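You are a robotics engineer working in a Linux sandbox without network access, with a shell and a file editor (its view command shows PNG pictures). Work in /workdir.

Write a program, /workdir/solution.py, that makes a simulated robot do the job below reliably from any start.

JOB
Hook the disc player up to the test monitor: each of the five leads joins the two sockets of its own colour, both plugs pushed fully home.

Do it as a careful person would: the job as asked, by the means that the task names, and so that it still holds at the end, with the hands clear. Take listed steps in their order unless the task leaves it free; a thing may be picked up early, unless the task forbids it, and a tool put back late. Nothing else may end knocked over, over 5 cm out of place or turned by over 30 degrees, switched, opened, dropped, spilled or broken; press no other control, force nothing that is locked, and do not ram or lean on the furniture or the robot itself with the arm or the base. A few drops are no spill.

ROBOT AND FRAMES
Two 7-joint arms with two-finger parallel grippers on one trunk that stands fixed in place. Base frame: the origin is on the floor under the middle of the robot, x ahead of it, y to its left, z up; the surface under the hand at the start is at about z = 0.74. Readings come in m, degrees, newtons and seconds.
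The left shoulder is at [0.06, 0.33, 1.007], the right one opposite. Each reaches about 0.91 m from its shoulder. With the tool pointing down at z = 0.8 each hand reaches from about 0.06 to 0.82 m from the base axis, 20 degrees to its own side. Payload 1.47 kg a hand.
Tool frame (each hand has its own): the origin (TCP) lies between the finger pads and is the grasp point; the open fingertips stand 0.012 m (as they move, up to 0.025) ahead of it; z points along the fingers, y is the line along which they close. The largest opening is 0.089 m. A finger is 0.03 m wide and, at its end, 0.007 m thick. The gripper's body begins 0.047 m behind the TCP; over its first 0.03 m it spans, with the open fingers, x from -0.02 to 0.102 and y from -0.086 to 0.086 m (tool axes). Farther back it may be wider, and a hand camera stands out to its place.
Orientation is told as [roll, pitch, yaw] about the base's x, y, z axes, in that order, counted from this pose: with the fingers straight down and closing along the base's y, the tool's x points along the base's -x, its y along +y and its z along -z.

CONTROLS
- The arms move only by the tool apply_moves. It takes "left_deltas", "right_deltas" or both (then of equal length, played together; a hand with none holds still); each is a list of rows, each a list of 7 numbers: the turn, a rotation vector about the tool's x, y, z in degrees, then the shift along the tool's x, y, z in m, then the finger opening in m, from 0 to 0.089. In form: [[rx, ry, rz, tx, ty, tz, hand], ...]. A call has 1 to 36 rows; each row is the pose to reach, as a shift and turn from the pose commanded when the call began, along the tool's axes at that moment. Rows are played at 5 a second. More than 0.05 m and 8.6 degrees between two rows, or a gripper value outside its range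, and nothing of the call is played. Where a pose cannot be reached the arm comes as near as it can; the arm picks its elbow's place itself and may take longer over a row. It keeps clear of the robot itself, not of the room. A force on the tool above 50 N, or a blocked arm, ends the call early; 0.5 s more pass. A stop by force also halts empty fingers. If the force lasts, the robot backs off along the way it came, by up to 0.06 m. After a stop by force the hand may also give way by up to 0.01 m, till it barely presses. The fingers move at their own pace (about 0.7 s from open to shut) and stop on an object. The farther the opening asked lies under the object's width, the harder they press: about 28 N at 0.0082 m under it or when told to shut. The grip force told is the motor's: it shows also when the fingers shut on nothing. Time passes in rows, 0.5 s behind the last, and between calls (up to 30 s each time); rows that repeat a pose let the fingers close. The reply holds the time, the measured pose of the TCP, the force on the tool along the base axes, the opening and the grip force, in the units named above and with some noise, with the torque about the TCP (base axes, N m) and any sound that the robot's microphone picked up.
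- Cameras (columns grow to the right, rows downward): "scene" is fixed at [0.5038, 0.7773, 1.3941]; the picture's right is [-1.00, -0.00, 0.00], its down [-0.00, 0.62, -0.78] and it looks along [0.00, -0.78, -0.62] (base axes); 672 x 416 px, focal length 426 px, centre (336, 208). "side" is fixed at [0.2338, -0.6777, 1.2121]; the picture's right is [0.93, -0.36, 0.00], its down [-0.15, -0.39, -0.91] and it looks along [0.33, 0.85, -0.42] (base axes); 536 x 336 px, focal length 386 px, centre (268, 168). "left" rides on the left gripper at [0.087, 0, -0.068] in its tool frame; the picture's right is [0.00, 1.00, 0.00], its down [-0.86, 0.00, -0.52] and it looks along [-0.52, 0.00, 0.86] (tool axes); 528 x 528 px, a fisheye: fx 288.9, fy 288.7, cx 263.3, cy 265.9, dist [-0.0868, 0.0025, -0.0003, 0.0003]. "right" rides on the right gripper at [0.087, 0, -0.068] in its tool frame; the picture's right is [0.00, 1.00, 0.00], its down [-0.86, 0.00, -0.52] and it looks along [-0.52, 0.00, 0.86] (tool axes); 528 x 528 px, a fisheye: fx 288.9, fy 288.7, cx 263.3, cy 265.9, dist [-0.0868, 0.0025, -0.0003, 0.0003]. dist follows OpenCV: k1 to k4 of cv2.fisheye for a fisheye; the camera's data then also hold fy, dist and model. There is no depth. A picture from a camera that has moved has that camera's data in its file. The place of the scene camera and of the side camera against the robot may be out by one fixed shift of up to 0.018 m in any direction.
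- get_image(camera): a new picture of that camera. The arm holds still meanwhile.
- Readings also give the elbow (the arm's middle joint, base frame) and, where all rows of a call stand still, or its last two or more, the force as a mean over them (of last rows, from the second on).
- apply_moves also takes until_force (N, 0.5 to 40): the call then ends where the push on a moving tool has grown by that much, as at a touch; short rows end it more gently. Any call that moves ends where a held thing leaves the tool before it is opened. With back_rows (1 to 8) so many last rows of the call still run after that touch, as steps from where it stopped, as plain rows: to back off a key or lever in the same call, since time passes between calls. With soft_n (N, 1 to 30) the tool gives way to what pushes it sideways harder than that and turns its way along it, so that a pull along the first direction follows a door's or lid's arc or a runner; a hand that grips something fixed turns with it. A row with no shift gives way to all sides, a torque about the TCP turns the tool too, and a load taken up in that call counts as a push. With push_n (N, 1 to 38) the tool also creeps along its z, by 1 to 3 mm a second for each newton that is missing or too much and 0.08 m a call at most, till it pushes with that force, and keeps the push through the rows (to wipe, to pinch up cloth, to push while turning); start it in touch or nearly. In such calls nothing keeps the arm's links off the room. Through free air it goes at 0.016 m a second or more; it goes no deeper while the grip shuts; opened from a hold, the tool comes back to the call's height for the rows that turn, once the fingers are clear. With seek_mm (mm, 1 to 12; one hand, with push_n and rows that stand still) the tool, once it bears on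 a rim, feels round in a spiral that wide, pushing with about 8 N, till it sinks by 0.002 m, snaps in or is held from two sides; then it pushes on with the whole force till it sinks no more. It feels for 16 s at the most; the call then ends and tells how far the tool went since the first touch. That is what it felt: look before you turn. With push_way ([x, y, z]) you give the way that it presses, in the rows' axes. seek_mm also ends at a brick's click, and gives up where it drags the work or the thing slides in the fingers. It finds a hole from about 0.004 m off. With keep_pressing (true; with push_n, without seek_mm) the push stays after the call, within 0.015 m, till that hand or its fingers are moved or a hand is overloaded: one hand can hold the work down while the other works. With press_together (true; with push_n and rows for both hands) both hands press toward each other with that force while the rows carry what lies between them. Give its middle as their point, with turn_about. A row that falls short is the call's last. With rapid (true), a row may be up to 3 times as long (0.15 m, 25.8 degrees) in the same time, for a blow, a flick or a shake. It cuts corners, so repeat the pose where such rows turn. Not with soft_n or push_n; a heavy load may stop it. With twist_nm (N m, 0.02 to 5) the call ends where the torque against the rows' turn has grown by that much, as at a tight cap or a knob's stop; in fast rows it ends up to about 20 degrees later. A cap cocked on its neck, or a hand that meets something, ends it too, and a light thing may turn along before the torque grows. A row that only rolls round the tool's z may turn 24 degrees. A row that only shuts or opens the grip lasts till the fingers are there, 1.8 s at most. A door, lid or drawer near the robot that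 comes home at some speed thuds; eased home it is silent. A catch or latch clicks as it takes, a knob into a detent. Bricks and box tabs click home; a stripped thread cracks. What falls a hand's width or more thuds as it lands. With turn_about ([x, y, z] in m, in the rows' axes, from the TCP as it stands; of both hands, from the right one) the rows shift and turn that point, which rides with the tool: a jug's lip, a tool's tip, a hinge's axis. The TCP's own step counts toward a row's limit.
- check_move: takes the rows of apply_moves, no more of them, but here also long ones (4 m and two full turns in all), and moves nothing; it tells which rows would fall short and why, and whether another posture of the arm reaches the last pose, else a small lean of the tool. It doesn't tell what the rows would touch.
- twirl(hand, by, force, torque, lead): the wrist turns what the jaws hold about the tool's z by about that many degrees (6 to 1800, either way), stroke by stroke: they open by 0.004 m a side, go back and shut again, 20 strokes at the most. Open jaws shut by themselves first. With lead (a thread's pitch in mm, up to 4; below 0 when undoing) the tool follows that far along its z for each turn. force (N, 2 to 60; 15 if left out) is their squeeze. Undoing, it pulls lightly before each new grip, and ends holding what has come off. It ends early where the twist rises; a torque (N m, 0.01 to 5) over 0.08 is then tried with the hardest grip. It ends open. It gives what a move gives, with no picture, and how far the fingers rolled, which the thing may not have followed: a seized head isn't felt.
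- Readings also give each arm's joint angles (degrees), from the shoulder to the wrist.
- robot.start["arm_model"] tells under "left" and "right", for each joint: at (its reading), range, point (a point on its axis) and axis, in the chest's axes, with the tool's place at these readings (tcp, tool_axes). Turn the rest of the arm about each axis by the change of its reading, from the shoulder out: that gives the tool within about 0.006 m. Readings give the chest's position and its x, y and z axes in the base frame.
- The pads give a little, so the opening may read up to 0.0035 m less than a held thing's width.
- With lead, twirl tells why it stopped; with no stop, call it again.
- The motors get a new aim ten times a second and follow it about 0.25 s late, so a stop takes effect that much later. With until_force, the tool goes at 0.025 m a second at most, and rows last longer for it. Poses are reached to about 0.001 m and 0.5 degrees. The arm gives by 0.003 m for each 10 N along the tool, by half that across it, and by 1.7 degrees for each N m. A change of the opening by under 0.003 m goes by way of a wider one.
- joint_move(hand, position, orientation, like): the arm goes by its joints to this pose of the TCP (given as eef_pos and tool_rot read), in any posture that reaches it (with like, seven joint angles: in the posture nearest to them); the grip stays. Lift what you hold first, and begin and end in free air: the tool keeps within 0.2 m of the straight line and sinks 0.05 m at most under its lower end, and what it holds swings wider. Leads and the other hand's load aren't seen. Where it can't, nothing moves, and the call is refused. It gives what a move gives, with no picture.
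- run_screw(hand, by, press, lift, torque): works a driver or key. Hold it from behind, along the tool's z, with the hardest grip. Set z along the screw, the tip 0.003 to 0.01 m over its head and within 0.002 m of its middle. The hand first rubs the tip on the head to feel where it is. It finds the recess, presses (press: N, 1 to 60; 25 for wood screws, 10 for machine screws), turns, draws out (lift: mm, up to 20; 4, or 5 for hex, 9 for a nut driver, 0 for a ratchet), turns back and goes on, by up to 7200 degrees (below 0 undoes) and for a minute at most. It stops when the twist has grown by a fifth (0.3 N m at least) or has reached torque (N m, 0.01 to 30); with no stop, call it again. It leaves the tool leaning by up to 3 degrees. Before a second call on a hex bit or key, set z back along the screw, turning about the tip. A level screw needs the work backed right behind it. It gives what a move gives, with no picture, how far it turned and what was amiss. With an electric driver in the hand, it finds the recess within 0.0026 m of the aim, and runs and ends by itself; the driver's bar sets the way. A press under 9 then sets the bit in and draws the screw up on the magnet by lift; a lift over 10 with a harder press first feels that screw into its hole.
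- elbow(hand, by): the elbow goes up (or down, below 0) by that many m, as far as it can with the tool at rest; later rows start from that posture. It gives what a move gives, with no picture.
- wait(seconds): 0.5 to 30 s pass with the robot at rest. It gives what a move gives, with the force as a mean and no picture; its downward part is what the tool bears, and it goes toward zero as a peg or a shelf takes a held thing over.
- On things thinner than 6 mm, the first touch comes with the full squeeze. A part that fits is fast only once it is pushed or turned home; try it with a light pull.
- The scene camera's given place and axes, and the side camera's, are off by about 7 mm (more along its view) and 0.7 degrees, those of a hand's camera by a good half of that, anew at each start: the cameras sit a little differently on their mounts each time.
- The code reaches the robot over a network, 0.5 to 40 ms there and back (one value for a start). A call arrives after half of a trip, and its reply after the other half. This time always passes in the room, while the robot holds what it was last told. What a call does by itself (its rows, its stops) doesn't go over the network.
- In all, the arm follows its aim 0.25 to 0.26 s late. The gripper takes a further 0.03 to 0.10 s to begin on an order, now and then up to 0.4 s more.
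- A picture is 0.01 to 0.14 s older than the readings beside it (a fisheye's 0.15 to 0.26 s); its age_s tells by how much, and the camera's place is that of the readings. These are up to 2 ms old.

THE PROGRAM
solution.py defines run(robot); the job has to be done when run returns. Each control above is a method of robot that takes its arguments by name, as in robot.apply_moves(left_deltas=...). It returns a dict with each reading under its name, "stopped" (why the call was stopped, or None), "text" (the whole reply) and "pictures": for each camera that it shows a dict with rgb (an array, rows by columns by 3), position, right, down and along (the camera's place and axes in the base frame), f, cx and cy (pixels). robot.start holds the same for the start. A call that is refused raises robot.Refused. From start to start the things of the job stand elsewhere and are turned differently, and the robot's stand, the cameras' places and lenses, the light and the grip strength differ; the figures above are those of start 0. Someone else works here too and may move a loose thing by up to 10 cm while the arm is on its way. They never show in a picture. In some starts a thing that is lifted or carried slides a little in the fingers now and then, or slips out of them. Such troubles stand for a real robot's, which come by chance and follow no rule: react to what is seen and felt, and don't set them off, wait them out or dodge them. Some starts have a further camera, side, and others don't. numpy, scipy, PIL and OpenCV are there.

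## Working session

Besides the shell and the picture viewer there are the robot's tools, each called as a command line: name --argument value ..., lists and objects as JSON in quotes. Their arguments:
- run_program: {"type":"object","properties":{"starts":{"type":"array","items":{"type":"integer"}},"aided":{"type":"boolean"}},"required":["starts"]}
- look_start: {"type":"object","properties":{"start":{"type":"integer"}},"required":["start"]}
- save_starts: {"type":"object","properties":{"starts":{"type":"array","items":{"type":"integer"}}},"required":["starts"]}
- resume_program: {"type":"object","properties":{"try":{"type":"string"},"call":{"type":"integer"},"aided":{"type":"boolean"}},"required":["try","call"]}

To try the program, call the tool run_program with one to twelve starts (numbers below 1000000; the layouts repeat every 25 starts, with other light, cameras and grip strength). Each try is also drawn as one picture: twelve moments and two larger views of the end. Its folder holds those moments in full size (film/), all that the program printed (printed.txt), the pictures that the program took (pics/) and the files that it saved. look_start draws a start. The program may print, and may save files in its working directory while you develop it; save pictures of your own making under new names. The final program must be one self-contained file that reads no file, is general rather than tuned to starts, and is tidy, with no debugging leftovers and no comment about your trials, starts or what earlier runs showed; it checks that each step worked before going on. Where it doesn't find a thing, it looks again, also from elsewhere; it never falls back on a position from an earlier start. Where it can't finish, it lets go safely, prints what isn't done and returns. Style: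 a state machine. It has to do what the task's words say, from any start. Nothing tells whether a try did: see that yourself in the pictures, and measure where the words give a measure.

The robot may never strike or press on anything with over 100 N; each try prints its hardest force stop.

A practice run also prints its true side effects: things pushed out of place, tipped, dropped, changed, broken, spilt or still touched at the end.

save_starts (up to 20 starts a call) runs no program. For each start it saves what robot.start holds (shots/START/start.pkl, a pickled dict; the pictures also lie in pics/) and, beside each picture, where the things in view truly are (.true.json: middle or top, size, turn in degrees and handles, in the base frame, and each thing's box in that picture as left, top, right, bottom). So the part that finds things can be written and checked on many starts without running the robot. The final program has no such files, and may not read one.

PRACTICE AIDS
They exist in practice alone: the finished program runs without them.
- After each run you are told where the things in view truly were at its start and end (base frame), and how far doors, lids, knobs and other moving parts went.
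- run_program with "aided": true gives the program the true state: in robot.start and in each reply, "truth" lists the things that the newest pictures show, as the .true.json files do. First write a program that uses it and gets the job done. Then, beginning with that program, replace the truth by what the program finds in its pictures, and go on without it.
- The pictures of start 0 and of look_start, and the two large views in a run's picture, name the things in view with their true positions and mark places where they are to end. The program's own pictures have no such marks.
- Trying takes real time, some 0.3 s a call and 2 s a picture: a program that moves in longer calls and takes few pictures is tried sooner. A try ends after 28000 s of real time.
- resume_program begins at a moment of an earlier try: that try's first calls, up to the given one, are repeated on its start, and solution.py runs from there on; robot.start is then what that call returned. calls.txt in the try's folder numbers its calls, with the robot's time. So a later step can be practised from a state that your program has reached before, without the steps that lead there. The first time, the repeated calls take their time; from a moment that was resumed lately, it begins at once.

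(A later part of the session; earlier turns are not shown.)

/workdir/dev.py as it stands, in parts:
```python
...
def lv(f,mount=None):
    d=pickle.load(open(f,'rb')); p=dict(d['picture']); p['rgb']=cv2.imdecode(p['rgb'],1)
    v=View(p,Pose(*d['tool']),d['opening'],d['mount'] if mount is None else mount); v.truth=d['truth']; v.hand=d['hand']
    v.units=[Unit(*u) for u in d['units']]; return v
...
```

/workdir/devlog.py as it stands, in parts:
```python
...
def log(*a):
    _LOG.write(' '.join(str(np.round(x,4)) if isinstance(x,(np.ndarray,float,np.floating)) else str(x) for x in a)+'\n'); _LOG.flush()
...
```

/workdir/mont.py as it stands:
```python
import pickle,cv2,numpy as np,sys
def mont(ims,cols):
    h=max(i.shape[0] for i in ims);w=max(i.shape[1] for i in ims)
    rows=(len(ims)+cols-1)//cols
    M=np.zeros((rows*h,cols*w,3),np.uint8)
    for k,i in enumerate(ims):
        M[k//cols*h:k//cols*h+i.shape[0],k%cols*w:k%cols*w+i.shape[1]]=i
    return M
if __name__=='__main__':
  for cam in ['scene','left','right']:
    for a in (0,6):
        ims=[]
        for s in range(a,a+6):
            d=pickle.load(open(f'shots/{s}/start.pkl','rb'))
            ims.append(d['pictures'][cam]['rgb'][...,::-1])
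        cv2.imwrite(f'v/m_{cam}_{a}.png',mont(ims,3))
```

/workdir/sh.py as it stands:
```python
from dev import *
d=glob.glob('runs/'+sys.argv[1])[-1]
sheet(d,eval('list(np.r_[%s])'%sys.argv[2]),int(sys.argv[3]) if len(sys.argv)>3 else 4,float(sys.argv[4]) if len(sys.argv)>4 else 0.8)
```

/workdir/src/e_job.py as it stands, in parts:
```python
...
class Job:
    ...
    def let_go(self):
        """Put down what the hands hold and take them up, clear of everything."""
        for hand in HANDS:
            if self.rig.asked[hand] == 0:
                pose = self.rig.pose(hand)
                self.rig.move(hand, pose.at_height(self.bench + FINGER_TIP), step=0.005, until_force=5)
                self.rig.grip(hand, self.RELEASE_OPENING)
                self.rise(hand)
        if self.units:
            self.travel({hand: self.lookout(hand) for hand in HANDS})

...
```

View /workdir/v/a.png

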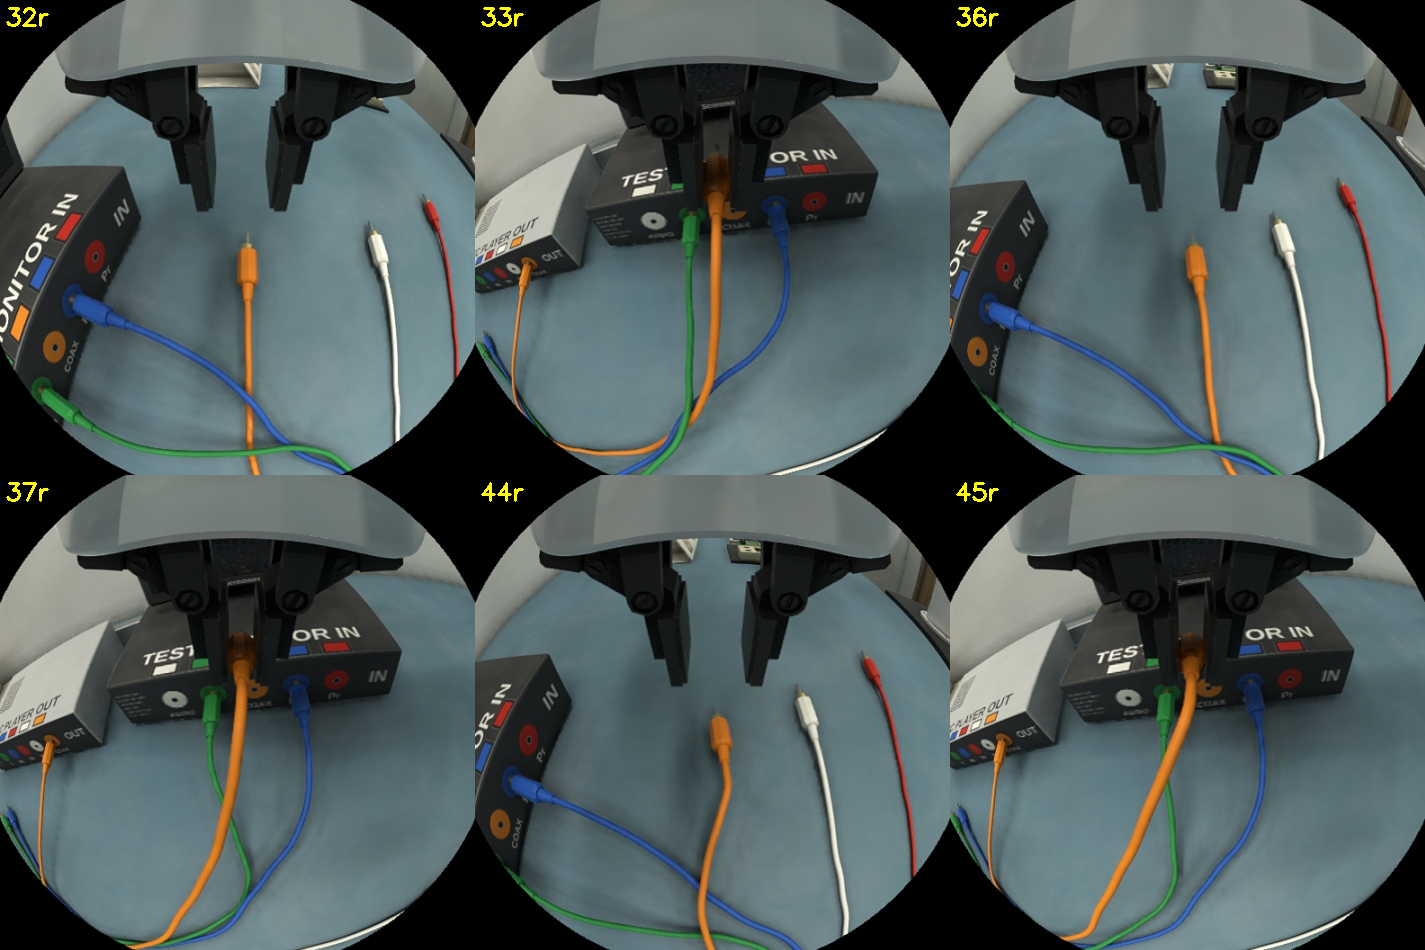

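```bash
cd /workdir && for s in 28 46 64 51 54 49; do echo == $s; python3 lg.py 015_start$s | grep "<\|TIP\|RESEAT\|CABLE" | sed 's/CHECK.*//; s/0.000/0/g' | cut -c1-260; done; python3 t11.py 015 2>&1 | grep -v "^runs" | awk '{print}' > v/t11.txt; grep -v "tilt 9[012] \|tilt 8[89] " v/t11.txt | cut -c1-130 | grep -v "r ora w.*roll  10"; echo; grep -c . v/t11.txt; grep -c MISS v/t11.txt
```

```text
== 28
#47 v18 orange r 0.613 -0.036 0.747 -108 0 0 TO 0.412 -0.334 -108 (25,046,) LAY_DOWN TIP_UNIT <NOTE lifted [-2.16 -2.18 -6.67] #63 v20> LAY_DOWN TIP_UNIT <unit moved [0.6889 0.2593 0.7727] [0.664  0.2116 0.7727] #74 v25> <NOTE lifted [-0.14  1.15 -8.31] #79 v2
#92 v31 blue r 0.659 -0.112 0.747 -66 0 0 (25,046,) <GIVE UP take_plug+27 #99 v32>
#175 v49 orange l 0.617 0.166 0.747 24 0 -0 (25,012,) v51 d7 <NOTE no snap [-2.36 -1.32  1.52] #195 v51> <BACK OUT insert+17 #195 v51> LAY_DOWN
#201 v53 orange l 0.571 0.295 0.747 60 0 -0 (25,012,) v55 d7 <NOTE no snap [-0.23 -2.13  1.74] #221 v55> <BACK OUT insert+17 #221 v55> LAY_DOWN
#227 v57 orange l 0.459 0.314 0.747 90 0 -0 (25,012,) v59 d7 <NOTE no snap [ 2.14 -3.57 -2.13] #247 v59> <BACK OUT insert+17 #247 v59> LAY_DOWN
#253 v61 orange l 0.383 0.245 0.747 102 0 -0 (25,012,) v63 d5 <NOTE no snap [2.31 1.25 1.92] #273 v63> seat 3.46/0.97 RESEAT seat -0.03/0.96
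#388 v88 red l 0.429 0.257 0.747 84 0 -0 (25,012,) v90 d6 <NOTE no snap [ 1.38 -0.58  0.78] #408 v90> <BACK OUT insert+17 #408 v90> LAY_DOWN
#414 v92 red l 0.425 0.219 0.747 96 0 -0 (25,012,) v94 d-0 d-0 !STOP(#432) <NOTE sought [11.4469  0.087   0.3702] #432 v94> d11 seat -0.2/0.96 
== 46
#62 v21 green l 0.657 0.180 0.744 66 0 0 CABLE TO 0.632 0.173 89 LAY_DOWN
#127 v34 white l 0.517 0.300 0.747 84 0 -0 (25,012,) v36 d2 d8 <NOTE no snap [1.07 2.31 1.61] #147 v36> <BACK OUT insert+17 #147 v36> LAY_DOWN
#306 v68 red l 0.378 0.194 0.747 114 0 -0 (25,012,) v70 d7 <NOTE no snap [1.77 1.48 2.37] #325 v70> <BACK OUT insert+17 #325 v70> (pop) LAY_DOWN
#334 v72 red l 0.418 0.150 0.747 96 0 -0 (25,012,) v74 d7 <NOTE no snap [2.   1.17 0.18] #353 v74> <BACK OUT insert+17 #353 v74> (pop) LAY_DOWN
== 64
#22 v13 blue r 0.644 -0.014 0.745 -83 0 0 CABLE TO 0.531 0.069 -83 LAY_DOWN
#59 v21 white l 0.529 0.337 0.747 78 0 -0 (25,012,) v23 d6 <NOTE no snap [1.84 1.63 1.64] #79 v23> <BACK OUT insert+17 #79 v23> LAY_DOWN
#136 v37 green l 0.545 0.253 0.747 90 0 -0 <NOTE phantom #139 v38> miss1@v40 miss1@v42 miss1@v44
#147 v44 blue r 0.587 -0.034 0.747 -48 0 0 (25,046,) v46 d1 d0 <NOTE sought [ 0.6749 -1.3512  5.5792] #165 v46> d1 <BACK OUT insert+17 #167 v46> LAY_DOWN miss1@v48 miss1@v50 miss1@v52
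#301 v77 red r 0.550 -0.233 0.747 -78 0 0 (25,012,) v79 d5 <NOTE no snap [1.03 2.05 0.61] #321 v79> <BACK OUT insert+17 #321 v79> LAY_DOWN
== 51
#22 v13 blue r 0.635 -0.085 0.747 -90 0 0 (18,046,) <GIVE UP take_plug+27 #28 v14>
#30 v16 blue r 0.637 -0.085 0.747 -90 0 0 (21,046,) <GIVE UP take_plug+27 #37 v17>
#39 v19 orange r 0.583 -0.163 0.747 -90 0 10 (25,012,) v21 d7 <NOTE no snap [-0.2  -2.72  2.22] #59 v21> <BACK OUT insert+17 #59 v21> LAY_DOWN
#113 v33 blue l 0.651 0.408 0.747 84 0 -0 (25,012,) v35 d6 <NOTE no snap [-2.47  0.24  2.93] #133 v35> <BACK OUT insert+17 #133 v35> LAY_DOWN
== 54
#117 v33 orange l 0.602 0.256 0.746 78 0 -0 (25,012,) v35 d6 <NOTE no snap [ 0.64 -0.77  2.86] #137 v35> <BACK OUT insert+17 #137 v35> (pop) LAY_DOWN
== 49
#45 v18 blue r 0.637 -0.100 0.747 -102 0 0 TO 0.457 -0.411 -102 (21,012,) LAY_DOWN TIP_UNIT <NOTE lifted [-0.32 -2.04 -8.34] #62 v20> LAY_DOWN
 90 l red w 0.0128 roll   0 err [ 2.1  0.4 -0.8] tilt 96 | pick err [0.9 1.3 0. ] 90 [5.7, 0.3, -1.8]
 62 l ora w 0.0128 roll  -0 err [-0.5 -0.4 -1.6] tilt 87 | pick err [-0.6  0.  -1.3] 88 [5.5, -0.7, 0.8]
 45 r red w 0.0127 roll   0 err [2.  0.3 0.9] tilt 93 | pick err [-0.9 -0.8  0.5] 90 ('MISS', [-2.2, -2.0, 6.4])
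 46 r blu w 0.0130 roll  -0 err [-0.7 -0.5  6.9] tilt 96 | pick err [-1.4  1.3  5.7] 97 ('MISS', [0.5, 0.3, 0.5])

139
26
```

```bash
cd /workdir && cat > t24.py <<'E'
import re,glob,sys
for d in sorted(glob.glob('runs/'+sys.argv[1])):
    L=open(d+'/log.txt').read().split('\n'); on=False; cur=''
    for l in L:
        if l.startswith('STEP'): name=d[9:]+' '+' '.join(l.split()[1:3])
        if l.startswith('aimed'): on=True; cur=name; x0=None; continue
        if on and l.startswith('STATE'):
            on=False
            if len(sys.argv)<3 or re.search(sys.argv[2],cur): print(cur)
        if on and l.startswith('   #') and ' n' in l:
            m=re.search(r'n\d+ \[([^\]]*)\] \[([^\]]*)\] F\[([^\]]*)\]',l)
            p=[float(x) for x in m.group(1).split(',')]; F=[float(x) for x in m.group(3).split(',')]
            if x0 is None: x0=p[0]
            h=re.search(r"heard: ([a-z ]*)",l)
            cur+=' |%.1f F%.0f,%.0f%s'%((p[0]-x0)*1000,-F[0],F[2],' '+h.group(1).upper() if h else '')
        if on and l.startswith('pushed'): cur+=' d%.0f'%float(l.split('[')[1].split()[0])
        if on and l.startswith('home'): cur+=' H%.1f'%(float(l.split()[1])*1000)
        if on and l.startswith('NOTE'): cur+=' '+l[5:12]
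E
python3 t24.py '015_start[2456][1468]' 'no snap'; python3 t24.py '015_start5[02]'; grep -h "pop" runs/015_start46/log.txt | cut -c1-250
```

```text
start28 orange left |0.0 F0,-1 d7 |1.0 F9,4 |3.5 F8,5 |3.5 F5,3 |3.5 F2,2 no snap |-38.0 F0,0
start28 orange left |0.0 F-1,-0 d7 |1.8 F8,2 |6.1 F9,4 |6.1 F5,1 |6.0 F0,2 no snap |-38.5 F0,1
start28 orange left |0.0 F-2,-3 d7 |0.9 F8,-1 |5.2 F10,1 |5.1 F3,-0 |5.0 F-2,-2 no snap |-38.8 F0,-0
start28 orange left |0.0 F-2,-1 d5 |0.8 F3,1 |2.7 F10,6 |2.6 F4,6 |2.5 F-2,2 no snap |2.9 F8,8 |3.5 F11,8 H8.7
start28 red left |0.0 F-1,-2 d6 |0.2 F10,-1 |4.5 F11,3 |4.4 F7,1 |4.3 F-1,1 no snap |-36.0 F-0,-0
start46 white left |0.0 F1,0 d2 |5.5 F-1,1 d8 |6.8 F9,5 |9.8 F8,4 |9.9 F7,4 |9.8 F-1,2 no snap |-33.0 F-0,-0
start46 red left |0.0 F-2,-1 d7 |0.4 F7,4 |4.1 F10,3 |4.1 F1,2 SNAP |4.0 F-2,2 no snap |-34.9 F-0,0 POP
start46 red left |0.0 F0,-0 d7 |0.4 F8,5 |4.1 F8,4 |4.0 F2,1 SNAP |3.9 F-2,0 no snap |-38.6 F0,-0 POP
start51 orange right |0.0 F-1,-1 d7 |0.5 F6,2 |4.1 F8,4 |4.1 F3,2 |4.0 F0,2 no snap |-38.2 F-0,0
start51 blue left |0.0 F0,-2 d6 |1.0 F8,2 |3.3 F7,3 |3.3 F6,4 |3.3 F2,3 no snap |-35.4 F-1,0
start54 orange left |0.0 F-2,-0 d6 |0.3 F8,3 |3.8 F8,5 |3.8 F6,4 SNAP |3.7 F-1,3 no snap |-37.4 F2,1 POP
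start56 orange left |0.0 F-0,0 d5 |0.9 F9,4 |4.3 F10,4 |4.3 F3,2 |4.2 F-1,1 no snap |-36.3 F-0,-0
start64 white left |0.0 F-0,-0 d6 |0.1 F7,4 |3.7 F8,4 |3.7 F4,3 |3.6 F-2,2 no snap |-37.0 F0,-1
start64 red right |0.0 F-3,-4 d5 |1.6 F5,-1 |3.7 F10,4 |3.6 F6,2 |3.5 F-1,1 no snap |-36.5 F0,0
start50 blue left |0.0 F1,-0 d6 |0.4 F9,2 |5.5 F11,2 SNAP |5.6 F13,4 H12.2
start50 blue right |0.0 F1,-0 d8 |0.2 F8,-2 |4.5 F8,4 SNAP |5.6 F13,4 H13.5
start50 orange right |0.0 F4,-0 d7 |2.4 F11,1 |6.4 F11,3 SNAP |6.5 F16,5 H13.8
start50 orange left |0.0 F-0,0 d6 |0.9 F8,2 |5.8 F12,6 SNAP |5.8 F12,5 H11.5
start50 green right |0.0 F0,-0 d8 |0.8 F9,3 |4.9 F8,4 SNAP |5.9 F12,6 H13.3
start50 green left |0.0 F-0,0 d7 |0.5 F9,1 |4.9 F8,4 SNAP |5.5 F15,7 H12.1
start50 red left |0.0 F-0,-0 d8 |0.2 F8,2 |4.1 F8,3 SNAP |5.2 F14,5 H13.2
start50 red right |0.0 F-0,-1 d8 |1.6 F10,0 |5.6 F11,4 SNAP |6.0 F17,6 H13.5
start50 white right |0.0 F1,0 d7 |1.6 F7,3 |5.7 F8,4 SNAP |7.1 F13,6 H14.2
start50 white left |0.0 F-2,-4 d8 |0.0 F8,1 |4.1 F7,4 SNAP |5.1 F11,4 H12.8
start52 blue left |0.0 F-1,-2 d7 |0.6 F9,4 |5.0 F8,5 SNAP |5.2 F14,5 H11.7
start52 blue right |0.0 F0,0 d6 |0.8 F9,1 |5.8 F8,3 SNAP |5.9 F14,4 H11.6
start52 green right |0.0 F0,-1 d6 |1.0 F9,2 |5.1 F9,2 SNAP |5.5 F14,4 H11.6
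start52 orange right |0.0 F-1,-0 d6 |0.8 F8,2 |4.7 F8,4 SNAP |5.7 F14,7 H11.7
start52 orange left |0.0 F-0,0 d7 |0.0 F6,1 |3.9 F8,3 SNAP |5.2 F8,4 H12.7
start52 green left |0.0 F0,-1 d6 |0.5 F9,4 |5.2 F9,5 SNAP |5.3 F14,6 H10.9
start52 white left |0.0 F-0,-1 d7 |0.4 F9,3 |4.4 F8,4 SNAP |5.7 F10,4 H12.3
start52 white right |0.0 F1,2 d-1 |8.5 F-0,0 d8 |8.7 F9,3 |12.8 F11,5 SNAP |13.0 F15,6 H12.2
start52 red right |0.0 F-2,-0 d7 |0.7 F9,3 |5.4 F8,4 SNAP |5.6 F15,7 H12.0
start52 red left |0.0 F-0,-0 d6 |0.5 F8,2 |5.1 F8,5 SNAP |5.4 F14,6 H11.4
   #326 t=607.8 apply  l n4 [0.6401, 0.1799, 0.8394] [-0.2, 0.2, 3.4] F[0.5, -0.4, 0.1] w0.0129 ['heard: pop']
   #354 t=671.1 apply  l n4 [0.6354, 0.1808, 0.8411] [0.0, 0.1, 3.0] F[-0.2, 0.6, -0.2] w0.0127 ['heard: pop']
```

```bash
cd /workdir && awk '/#53 /,/#92 /' runs/015_start28/log.txt | grep -v "VIEW\|^plugs" | sed 's/\["stopped.*/STOP/; s/apply//; s/until_force/uf/' | cut -c1-150 | tail -42; python3 sh.py 015_start28 20,21,22,23,24,25,26,27 4 0.75
```

```text
   #53 t=74.5  {'uf': 6} r n5 [0.6126, -0.031, 0.771] [0.0, 0.3, -108.2] F[-0.5, -0.3, 0.2] w0.0251 
   #54 t=75.7   r n3 [0.6127, -0.0342, 0.771] [0.0, 0.3, -108.2] F[-0.21, -0.16, 0.37] w0.0251 
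   #55 t=77.2   r n3 [0.6127, -0.0342, 0.7711] [0.0, 0.3, -108.2] F[0.03, -0.19, 0.11] w0.0124 
STATE LAY_DOWN
   #56 t=80.9  {'uf': 5} r n21 [0.5869, -0.0707, 0.7968] [-0.2, 0.8, -107.8] F[0.6, 3.4, -0.5] w0.0124 STOP
STATE TIP_UNIT
   #57 t=81.6   r n1 [0.5958, -0.0611, 0.7945] [0.0, 0.0, -108.0] F[-0.6, 0.0, -0.6] w0.0124 
   #58 t=83.9   l n9 [0.6687, 0.2907, 0.856] [0.1, 0.1, -2.3] F[0.01, 0.42, 0.08] w0.0234 
   #60 t=85.2   l n3 [0.6708, 0.2945, 0.8177] [0.0, 0.1, -2.4] F[-0.2, -0.6, -0.4] w0.0234 
   #61 t=87.1  {'uf': 6} l n7 [0.6703, 0.2934, 0.7947] [0.1, 0.1, -2.4] F[-0.1, 0.1, 0.2] w0.0234 
   #62 t=88.4   l n3 [0.6704, 0.2937, 0.7954] [0.1, 0.1, -2.8] F[0.1, 0.03, -0.01] w0.0127 
   #63 t=91.5   l n13 [0.6734, 0.2931, 0.8127] [-0.1, 0.1, -2.6] F[-2.16, -2.18, -6.67] w0.0127 
NOTE lifted [-2.16 -2.18 -6.67]
   #66 t=94.7  {'uf': 5} r n18 [0.5699, -0.0968, 0.7986] [0.0, 0.7, -107.8] F[1.4, 3.0, -0.6] w0.0124 STOP
   #69 t=99.7   l n22 [0.6693, 0.2913, 0.8012] [-0.3, -0.8, -2.9] F[-5.2, -2.4, 12.2] w0.0127 
   #70 t=101.8   l n3 [0.6691, 0.2912, 0.8012] [-0.4, -0.8, -2.9] F[-0.19, -0.23, 0.05] w0.0229 
   #71 t=103.1   l n4 [0.6666, 0.2947, 0.8592] [-0.2, 0.1, -2.6] F[0.3, 0.8, 0.6] w0.0229 
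STATE LAY_DOWN
   #72 t=107.2  {'uf': 5} r n16 [0.531, -0.1597, 0.7965] [0.1, 0.2, -108.0] F[1.2, 1.6, -0.6] w0.0124 STOP
STATE TIP_UNIT
   #73 t=108.0   r n1 [0.5385, -0.1488, 0.7959] [0.1, 0.2, -108.0] F[-0.3, -0.9, -1.3] w0.0124 
   #74 t=109.5   l n5 [0.6691, 0.2934, 0.8577] [-0.2, 0.1, -2.6] F[0.06, -0.11, -0.37] w0.0229 
unit moved [0.6889 0.2593 0.7727] [0.664  0.2116 0.7727]
   #76 t=111.5   l n6 [0.6392, 0.2372, 0.8205] [0.3, -0.1, 12.8] F[0.7, 0.3, 0.0] w0.0229 
   #77 t=113.5  {'uf': 6} l n7 [0.6353, 0.2407, 0.791] [-0.2, -0.1, 12.6] F[-0.7, 1.3, -0.1] w0.0229 
   #78 t=114.8   l n3 [0.6347, 0.2422, 0.7903] [-0.1, 0.0, 12.8] F[-1.42, 1.37, 0.32] w0.0129 
   #79 t=117.9   l n13 [0.6396, 0.2436, 0.8088] [-0.2, 0.5, 12.7] F[-0.14, 1.15, -8.31] w0.0129 
NOTE lifted [-0.14  1.15 -8.31]
   #82 t=127.7  {'uf': 5} r n13 [0.411, -0.3319, 0.797] [-0.2, 0.0, -107.9] F[-0.6, 0.3, 1.0] w0.0124 
   #85 t=132.7   l n22 [0.6346, 0.2413, 0.7885] [-0.1, 0.1, 12.8] F[-4.2, 0.2, -7.0] w0.0127 
   #86 t=134.4   l n3 [0.6346, 0.2411, 0.7886] [-0.2, -0.1, 12.7] F[-0.47, 0.16, -0.9] w0.0230 
   #87 t=135.7   l n4 [0.6348, 0.2427, 0.8554] [-0.2, -0.1, 12.8] F[0.6, -1.2, 0.2] w0.0230 
STATE LAY_DOWN
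   #88 t=136.8  {'uf': 5} r n2 [0.4128, -0.3343, 0.7969] [0.2, -0.1, -108.1] F[-0.6, 0.8, -0.5] w0.0124 
   #89 t=138.7  {'uf': 4} r n6 [0.412, -0.3353, 0.7717] [0.2, -0.1, -108.1] F[-0.2, -0.2, 2.0] w0.0124 STOP
   #90 t=140.1   r n3 [0.412, -0.3353, 0.7717] [0.2, -0.1, -108.1] F[-0.08, 0.04, -0.15] w0.0200 
   #91 t=141.4   r n4 [0.4112, -0.3345, 0.8379] [0.3, -0.1, -108.1] F[0.7, -0.6, 0.1] w0.0200 
STATE PLAN
   #92 t=145.5   l n18 [0.5029, 0.3393, 1.0004] [-0.1, 0.1, -0.1] F[0.09, 0.16, -0.02] w0.0885 r n18 [0.5021, -0.1589, 1.0005] [-0.2, 0.2, -0.1] F[0.3
```

View /workdir/v/a.png

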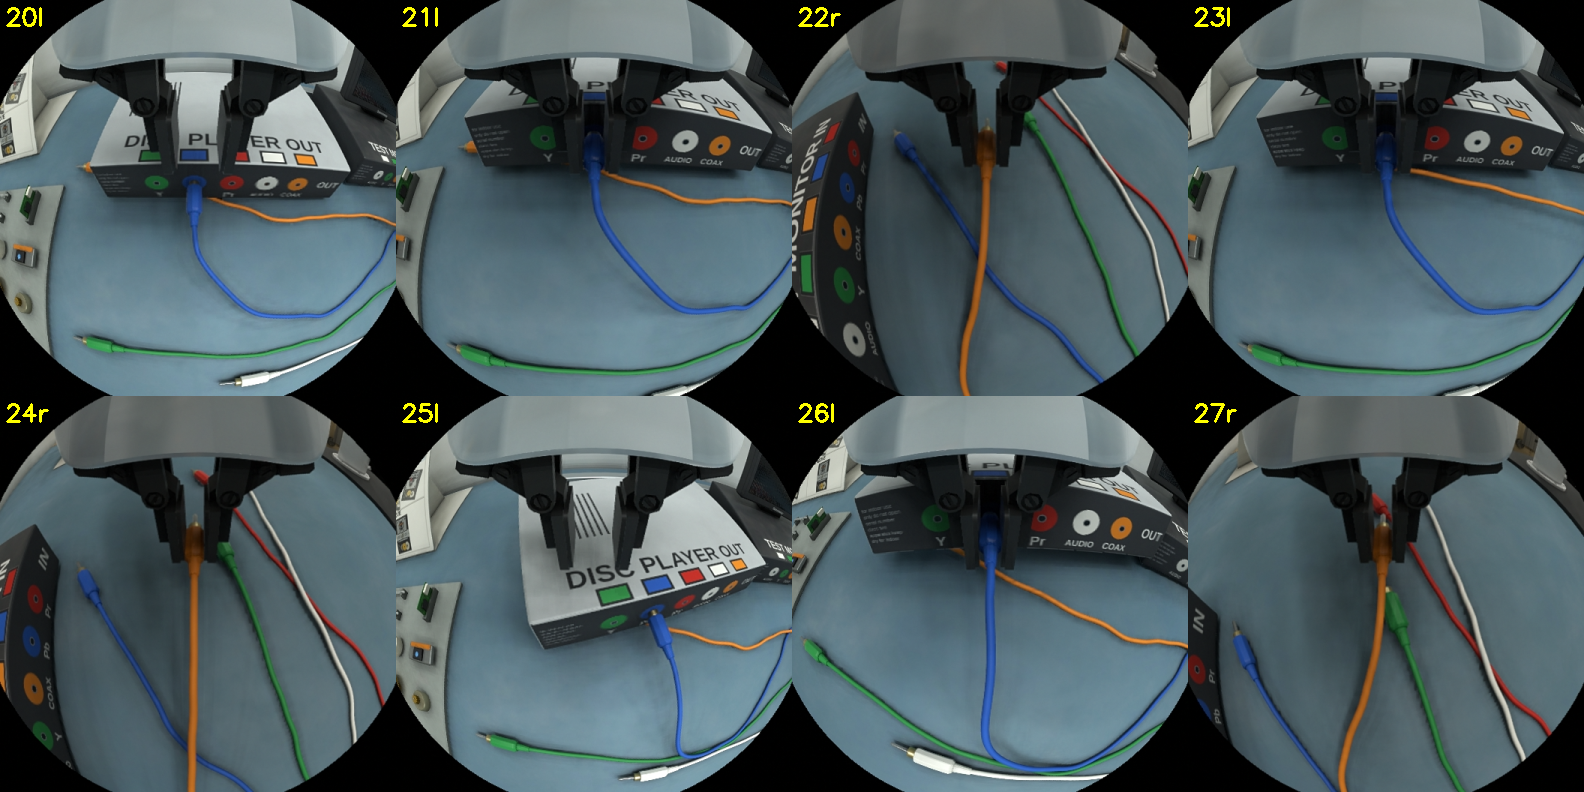

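```bash
cd /workdir && python3 t18.py 015_start56:13 015_start56:18 015_start56:21-23 015_start56:28-32 015_start56:37 015_start56:57 015_start56:60 015_start56:69 015_start56:72; awk '/#53 /,/#58 /' runs/015_start56/log.txt | sed 's/\["stopped/STOP/' | cut -c1-220 | head -8
```

```text
015_start56:13 1.7 0.4 gr gl!! ol or br bl! rr rl! wr wl! => ('green', 'right', '', '')
015_start56:18 1.7 0.4 gl!! ol or br bl! rr rl! wr wl => ('orange', 'left', '', '')
015_start56:21-23 2.6 0.4 glH!! br blH!! or olH rr rl wr wl => ('blue', 'right', '', '')
015_start56:28-32 3.9 0.5 bl?H!! gl?H!! or ol?H! rr rl!!! wr wl!! => ('orange', 'right', '', '')
015_start56:37 1.8 0.3 bl!! olH glH!! rr rl wr wl => ('red', 'right', '', '')
015_start56:57 2.0 0.6 bl!! olH glH!! => ('orange', 'left', 'cable', '')
015_start56:60 2.0 0.2 blH ol glH!! => ('orange', 'left', '', '')
015_start56:69 2.0 0.9 blH glH! => ('green', 'left', 'cable', '')
015_start56:72 2.0 1.3 blH glH => None
   #53 t=83.6 apply  l n3 [0.6635, 0.2228, 0.7715] [-13.9, 0.0, 83.5] F[-0.09, 0.05, -0.08] w0.0176 
   #54 t=85.0 apply  l n3 [0.6635, 0.2228, 0.7714] [-13.9, 0.0, 83.5] F[0.01, -0.15, -0.22] w0.0118 
STATE CARRY
   #55 t=93.8 apply {'until_force': 5} l n19 [0.6088, 0.072, 0.8528] [-1.4, -0.4, 13.0] F[0.1, -0.6, -0.1] w0.0000 ['stopped in row 14 (left hand): the held thing left the tool; the commanded pose is now the measured one
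GIVE UP carry+9
   #56 t=95.2 apply  l n3 [0.6091, 0.0722, 0.8526] [-1.4, -0.4, 13.0] F[0.32, -0.08, -0.01] w0.0201 
   #57 t=96.5 apply  l n4 [0.6084, 0.0744, 0.9173] [-1.4, -0.4, 12.9] F[0.9, 0.1, 0.4] w0.0201 
STATE PLAN
```

View /workdir/v/a.png

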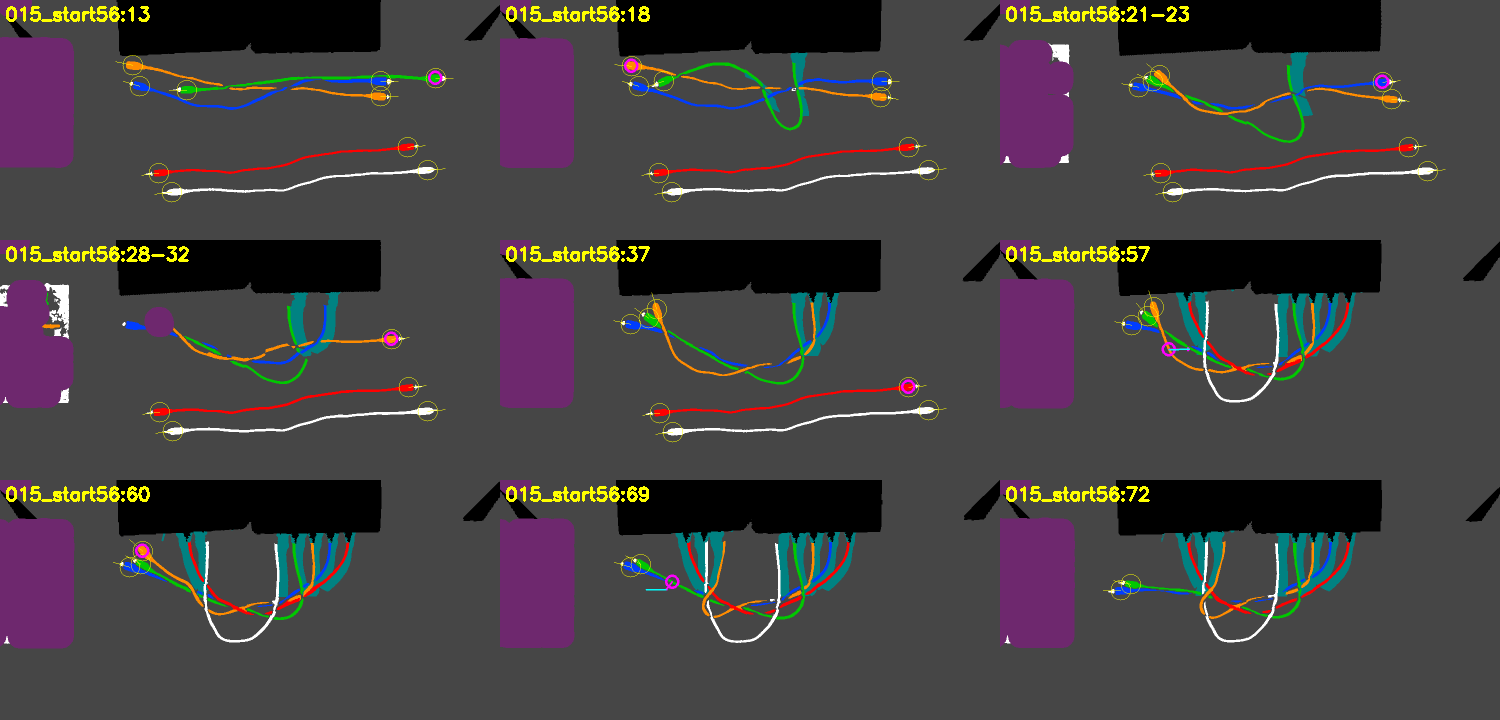

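```bash
cd /workdir && (awk '/#23 /,/GIVE/' runs/015_start51/log.txt | head -9;  awk '/#95 /,/GIVE/' runs/015_start28/log.txt| head -9) | sed 's/\["stopped.*/STOP/; s/apply//; s/until_force/uf/' | cut -c1-150; grep "^units" runs/015_start51/log.txt; python3 - <<'E'
from dev import *
ims=[]
for r,n in (('015_start51',14),('015_start51',17),('015_start28',32),('015_start64',38),('015_start64',45)):
    v=lv(f'runs/{r}/v{n:03d}.pkl'); ims.append(cv2.resize(v.rgb[::-1,::-1,::-1][130:400,160:370],None,fx=1.6,fy=1.6,interpolation=cv2.INTER_CUBIC))
cv2.imwrite('v/a.png',mont(ims,5))
E
```

```text
   #23 VIEW 13 right real 77 [-40, 55, 101, 99, -54, 93, -116] 1.18
plugs [('r', [0.455, -0.201], -84.0, 1.0), ('r', [0.395, 0.295], 96.0, 1.0), ('o', [0.581, -0.161], -90.0, 1.0), ('o', [0.589, 0.333], 90.0, 0.99), ('
STEP blue right [ 0.635  -0.0849  0.7466] -90.0 0 0.0  None
STATE TAKE_PLUG
   #24 t=28.7   r n15 [0.636, -0.0812, 0.8284] [-0.3, 0.1, -89.5] F[0.15, -0.05, 0.04] w0.0244 
   #25 VIEW 14 right real 89 [-19, 62, 67, 81, -57, 75, -38] 1.13
refined [ 0.6354 -0.0875  0.7466] -91.8393 0.9583 by [ 0.0004 -0.0026  0.    ]
room (0.018, 0.0046, 0.0)
   #26 t=29.8   r n1 [0.635, -0.0812, 0.8098] [0.0, -0.1, -91.9] F[0.5, -0.2, 0.3] w0.0176 
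   #95 t=151.0   r n13 [0.6587, -0.1118, 0.8326] [0.3, 0.1, -66.0] F[0.47, 0.35, -0.35] w0.0245 
   #96 VIEW 32 right real 491 [-19, 59, 61, 79, -52, 72, -68] 1.13
refined [ 0.6578 -0.1146  0.747 ] -67.7588 0.9403 by [-0.0013 -0.0024  0.    ]
room (0.025, 0.0046, 0.0)
   #97 t=152.3   r n2 [0.6551, -0.109, 0.8108] [-0.3, 0.3, -67.7] F[-0.4, -0.1, 0.6] w0.0245 
   #98 t=153.9  {'uf': 6} r n5 [0.6565, -0.1106, 0.7893] [-0.3, 0.3, -67.7] F[-0.2, 0.2, 0.3] w0.0245 
   #99 t=155.6  {'uf': 6} r n5 [0.6564, -0.1096, 0.7749] [-0.2, 0.3, -67.7] F[-1.9, -0.3, 0.1] w0.0245 STOP
GIVE UP take_plug+27
units [(array([0.7084, 0.2911, 0.7723]), 2.2, False), (array([0.6733, 0.0224, 0.7723]), -3.5, True)]
```

View /workdir/v/a.png

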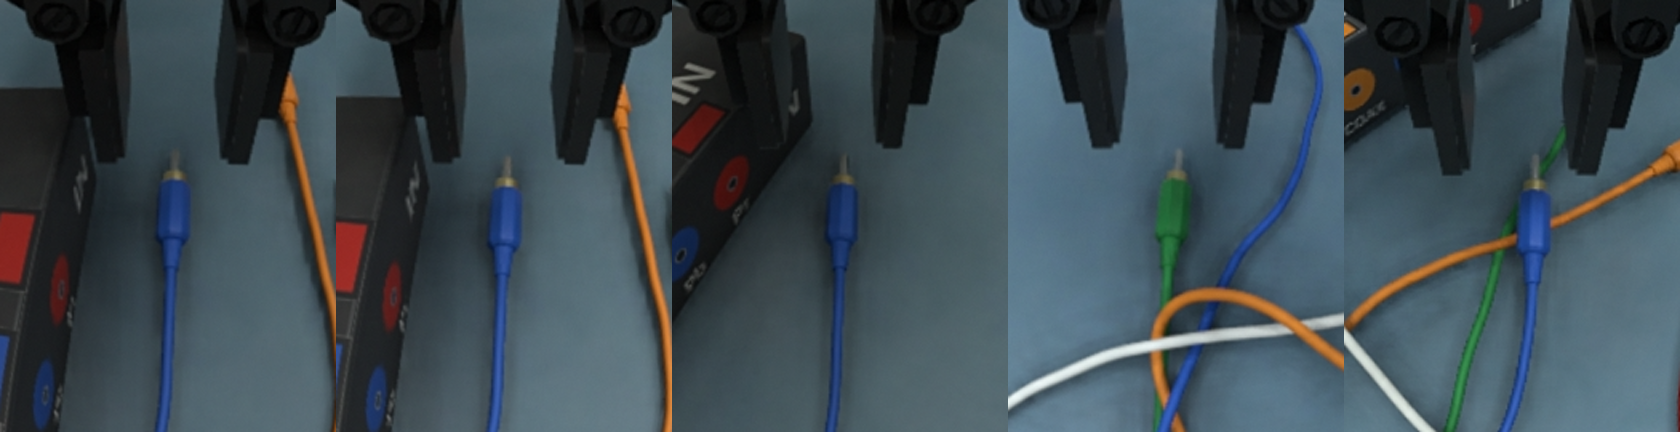

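```bash
cd /workdir && wc -l src/*.py && cat src/a_geometry.py && cat src/c_rig.py
```

```text
  182 src/a_geometry.py
  482 src/b_vision.py
   82 src/c_rig.py
  322 src/d_plan.py
  565 src/e_job.py
 1633 total
"""Hook a disc player up to a test monitor with five phono leads.

The left hand serves the left unit and the right hand the right one, one plug
at a time.  Everything is found in the pictures of the two hand cameras, which
are first calibrated on the rows of sockets.  Job is the state machine.
Lengths are in metres, angles in degrees, places in the base frame.
"""
from collections import Counter
from dataclasses import dataclass, field
from enum import Enum
from functools import cached_property
from itertools import chain, product

import cv2
import numpy as np
from scipy import ndimage
from scipy.optimize import least_squares, linear_sum_assignment, minimize
from scipy.spatial.transform import Rotation

HANDS = ("left", "right")
SIDE = {"left": 1, "right": -1}
OTHER = {"left": "right", "right": "left"}
COLOURS = ("red", "orange", "green", "blue", "white")
UP = np.array([0.0, 0.0, 1.0])
TOOL_DOWN = np.diag([-1.0, 1.0, -1.0])
BENCH_GUESS = 0.74

# A plug, along its axis from its middle toward the pin: (station, radius).
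BOOT = ((-0.0275, 0.0026), (-0.0155, 0.0041))
BODY = ((-0.0155, 0.0052), (-0.0140, 0.0065), (0.0090, 0.0065), (0.0105, 0.0052))
STUB = ((-0.0360, 0.0020), (-0.0275, 0.0020))
PIN_TIP = 0.0275
PIN_LENGTH = 0.012
PLUG_RADIUS = 0.0063
CABLE_RADIUS = 0.002
CABLE_LENGTH = 0.45

# A unit: its row of sockets, its case, and the screen that the monitor carries.
SOCKET_PITCH = 0.033
SOCKET_HEIGHT = 0.032
DISC_RADIUS = 0.01065
CASE = ((0.0, 0.17), (-0.125, 0.125), (-SOCKET_HEIGHT, 0.026))
SCREEN = ((0.10, 0.14), (-0.10, 0.10), (0.026, 0.18))

# The gripper, nearly shut.
FINGER_TIP = 0.0253
FINGERTIPS = (0.0, 0.0, FINGER_TIP)
FINGER_HALF_WIDTH = 0.015
FINGER_THICKNESS = 0.007
WIDE_OPEN = 0.089
OPEN_END, OPEN_SIDE = 0.0101, 0.0519  # the corner of a wide open finger, along z and y


def heading(yaw):
    """The level unit vector at this yaw."""
    return np.array([np.cos(np.radians(yaw)), np.sin(np.radians(yaw)), 0.0])


def yaw_of(vector):
    return float(np.degrees(np.arctan2(vector[1], vector[0])))


def wrap(angle, about=0.0):
    return (angle - about + 180.0) % 360.0 - 180.0 + about


def norm(vector):
    return float(np.linalg.norm(vector))


def corners(box):
    return np.array([[x, y, z] for x in box[0] for y in box[1] for z in box[2]])


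@dataclass
class Pose:
    """A tool pose.  The fingers lean toward the yaw, then roll about it."""
    at: np.ndarray
    yaw: float = 0.0
    lean: float = 0.0
    roll: float = 0.0

    @classmethod
    def from_axes(cls, at, axes, near_yaw=0.0):
        yaw, roll, pitch = Rotation.from_matrix(axes @ TOOL_DOWN).as_euler("ZXY", degrees=True)
        return cls(np.array(at, float), wrap(yaw, near_yaw), -pitch, roll)

    @property
    def axes(self):
        turn = Rotation.from_euler("ZXY", [self.yaw, self.roll, -self.lean], degrees=True)
        return turn.as_matrix() @ TOOL_DOWN

    @property
    def angles(self):
        return np.array([self.yaw, self.lean, self.roll])

    def shifted(self, by):
        return Pose(self.at + by, *self.angles)

    def at_height(self, z):
        return self.shifted((z - self.at[2]) * UP)

    def placed(self, point, place):
        """Shifted so that a point in the tool's frame lies at a place."""
        return self.shifted(place - self.to_base(point))

    def toward(self, other, part):
        return Pose(self.at + part * (other.at - self.at),
                    *(self.angles + part * (other.angles - self.angles)))

    def to_base(self, points):
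        return self.at + np.asarray(points) @ self.axes.T

    def to_tool(self, points):
        return (np.asarray(points) - self.at) @ self.axes


@dataclass
class Unit:
    """The player or the monitor: the middle socket's place and the way in."""
    centre: np.ndarray
    yaw: float
    colours: tuple
    has_screen: bool = False
    plugged: set = field(default_factory=set)

    @property
    def inward(self):
        return heading(self.yaw)

    @property
    def frame(self):
        return np.array([heading(self.yaw), heading(self.yaw + 90), UP])

    @property
    def sockets(self):
        return self.centre + np.outer(np.arange(-2, 3) * SOCKET_PITCH, self.frame[1])

    @property
    def boxes(self):
        return (CASE, SCREEN) if self.has_screen else (CASE,)

    def socket(self, colour):
        return self.sockets[self.colours.index(colour)]

    def seat(self, colour):
        """Where the middle of a plug is when it is home."""
        return self.socket(colour) - (PIN_TIP - PIN_LENGTH) * self.inward

    def distance(self, points):
        """How far the points are from the unit."""
        local = (np.asarray(points) - self.centre) @ self.frame.T
        gaps = [np.linalg.norm(local - np.clip(local, *np.array(box).T), axis=-1) for box in self.boxes]
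        return np.min(gaps, axis=0)


@dataclass
class Plug:
    colour: str
    at: np.ndarray
    yaw: float
    score: float = 1.0

    @property
    def axis(self):
        return heading(self.yaw)


def plug_rings(at, axis, profile):
    """Points on the surface of one part of a plug."""
    across = np.cross(UP, axis) / norm(np.cross(UP, axis))
    angle = np.linspace(0, 2 * np.pi, 16, endpoint=False)
    ring = np.outer(np.cos(angle), across) + np.outer(np.sin(angle), np.cross(axis, across))
    return np.concatenate([at + station * axis + radius * ring for station, radius in profile])


def finger_tip(opening):
    """How far the fingertips stand ahead of the TCP at this opening."""
    return float(np.interp(opening, [0.0, 0.012, 0.025, 0.04, 0.065, WIDE_OPEN],
                           [0.0245, FINGER_TIP, FINGER_TIP, 0.0242, 0.020, 0.0124]))


# ---------------------------------------------------------------- arms

class Rig:
    """The two arms and their cameras, with the newest readings."""
    MOST_ROWS = 36
    ELBOW_HEIGHT = 1.18

    def __init__(self, robot):
        self.robot, self.reading = robot, robot.start
        self.snapped = False  # whether a plug was heard to snap home since this was last cleared
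        self.mount = {hand: np.zeros(6) for hand in HANDS}
        self.asked = {hand: min(self.opening(hand), WIDE_OPEN) for hand in HANDS}

    def pose(self, hand):
        turn = Rotation.from_euler("xyz", self.reading[f"{hand}_tool_rot"], degrees=True)
        return Pose.from_axes(self.reading[f"{hand}_eef_pos"], turn.as_matrix() @ TOOL_DOWN, 85 * SIDE[hand])

    def opening(self, hand):
        return float(self.reading[f"{hand}_width"])

    def force(self, hand):
        return np.array(self.reading.get(f"{hand}_mean force", self.reading[f"{hand}_force"]), float)

    def is_at(self, hand, pose):
        now = self.pose(hand)
        return norm(now.at - pose.at) < 0.006 and norm(now.angles - pose.angles) < 2.5

    def look(self, hand):
        picture = self.robot.get_image(camera=hand)["pictures"][hand]
        return View(picture, self.pose(hand), self.opening(hand), self.mount[hand])

    def play(self, paths, **options):
        """Run each hand through its poses, a row for each.  False if the robot stopped on the way."""
        for first in range(0, max(map(len, paths.values())), self.MOST_ROWS):
            rows = {}
            for hand, poses in paths.items():
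                now = self.pose(hand)
                rows[f"{hand}_deltas"] = [
                    [*Rotation.from_matrix(now.axes.T @ pose.axes).as_rotvec(degrees=True).tolist(),
                     *now.to_tool(pose.at).tolist(), self.asked[hand]]
                    for pose in poses[first:first + self.MOST_ROWS]]
            self.reading = self.robot.apply_moves(**rows, **options)
            self.snapped |= any(line.startswith("heard") and "snap" in line
                                for line in self.reading["text"].splitlines())
            if self.reading["stopped"]:
                return False
        return True

    def move_both(self, ways, step=0.045, hold=0, **options):
        """Take each hand through its waypoints in straight lines, then stand for some rows."""
        paths = {}
        for hand, waypoints in ways.items():
            poses = [self.pose(hand)]
            for goal in waypoints:
                start = poses[-1]
                count = int(np.ceil(max(norm(goal.at - start.at) / step, norm(goal.angles - start.angles) / 7.5, 1)))
                poses += [start.toward(goal, (k + 1) / count) for k in range(count)]
            paths[hand] = poses[1:]
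        length = max(map(len, paths.values())) + hold
        return self.play({hand: poses + poses[-1:] * (length - len(poses)) for hand, poses in paths.items()}, **options)

    def move(self, hand, *waypoints, **options):
        return self.move_both({hand: waypoints}, **options)

    def shift(self, hand, by, **options):
        return self.move(hand, self.pose(hand).shifted(by), **options)

    def aim(self, hand, point, place, **options):
        """Shift the tool so that a point in its frame comes to a place."""
        return self.move(hand, self.pose(hand).placed(point, place), **options)

    def ease_arm(self, hand):
        """Lower an elbow that has crept up, which would bring the joints to their ends."""
        excess = self.reading[f"{hand}_elbow"][2] - self.ELBOW_HEIGHT
        if excess > 0.04:
            self.reading = self.robot.elbow(hand=hand, by=-excess)

    def grip(self, hand, opening):
        self.asked[hand] = opening
        self.play({hand: [self.pose(hand)] * 3})
```

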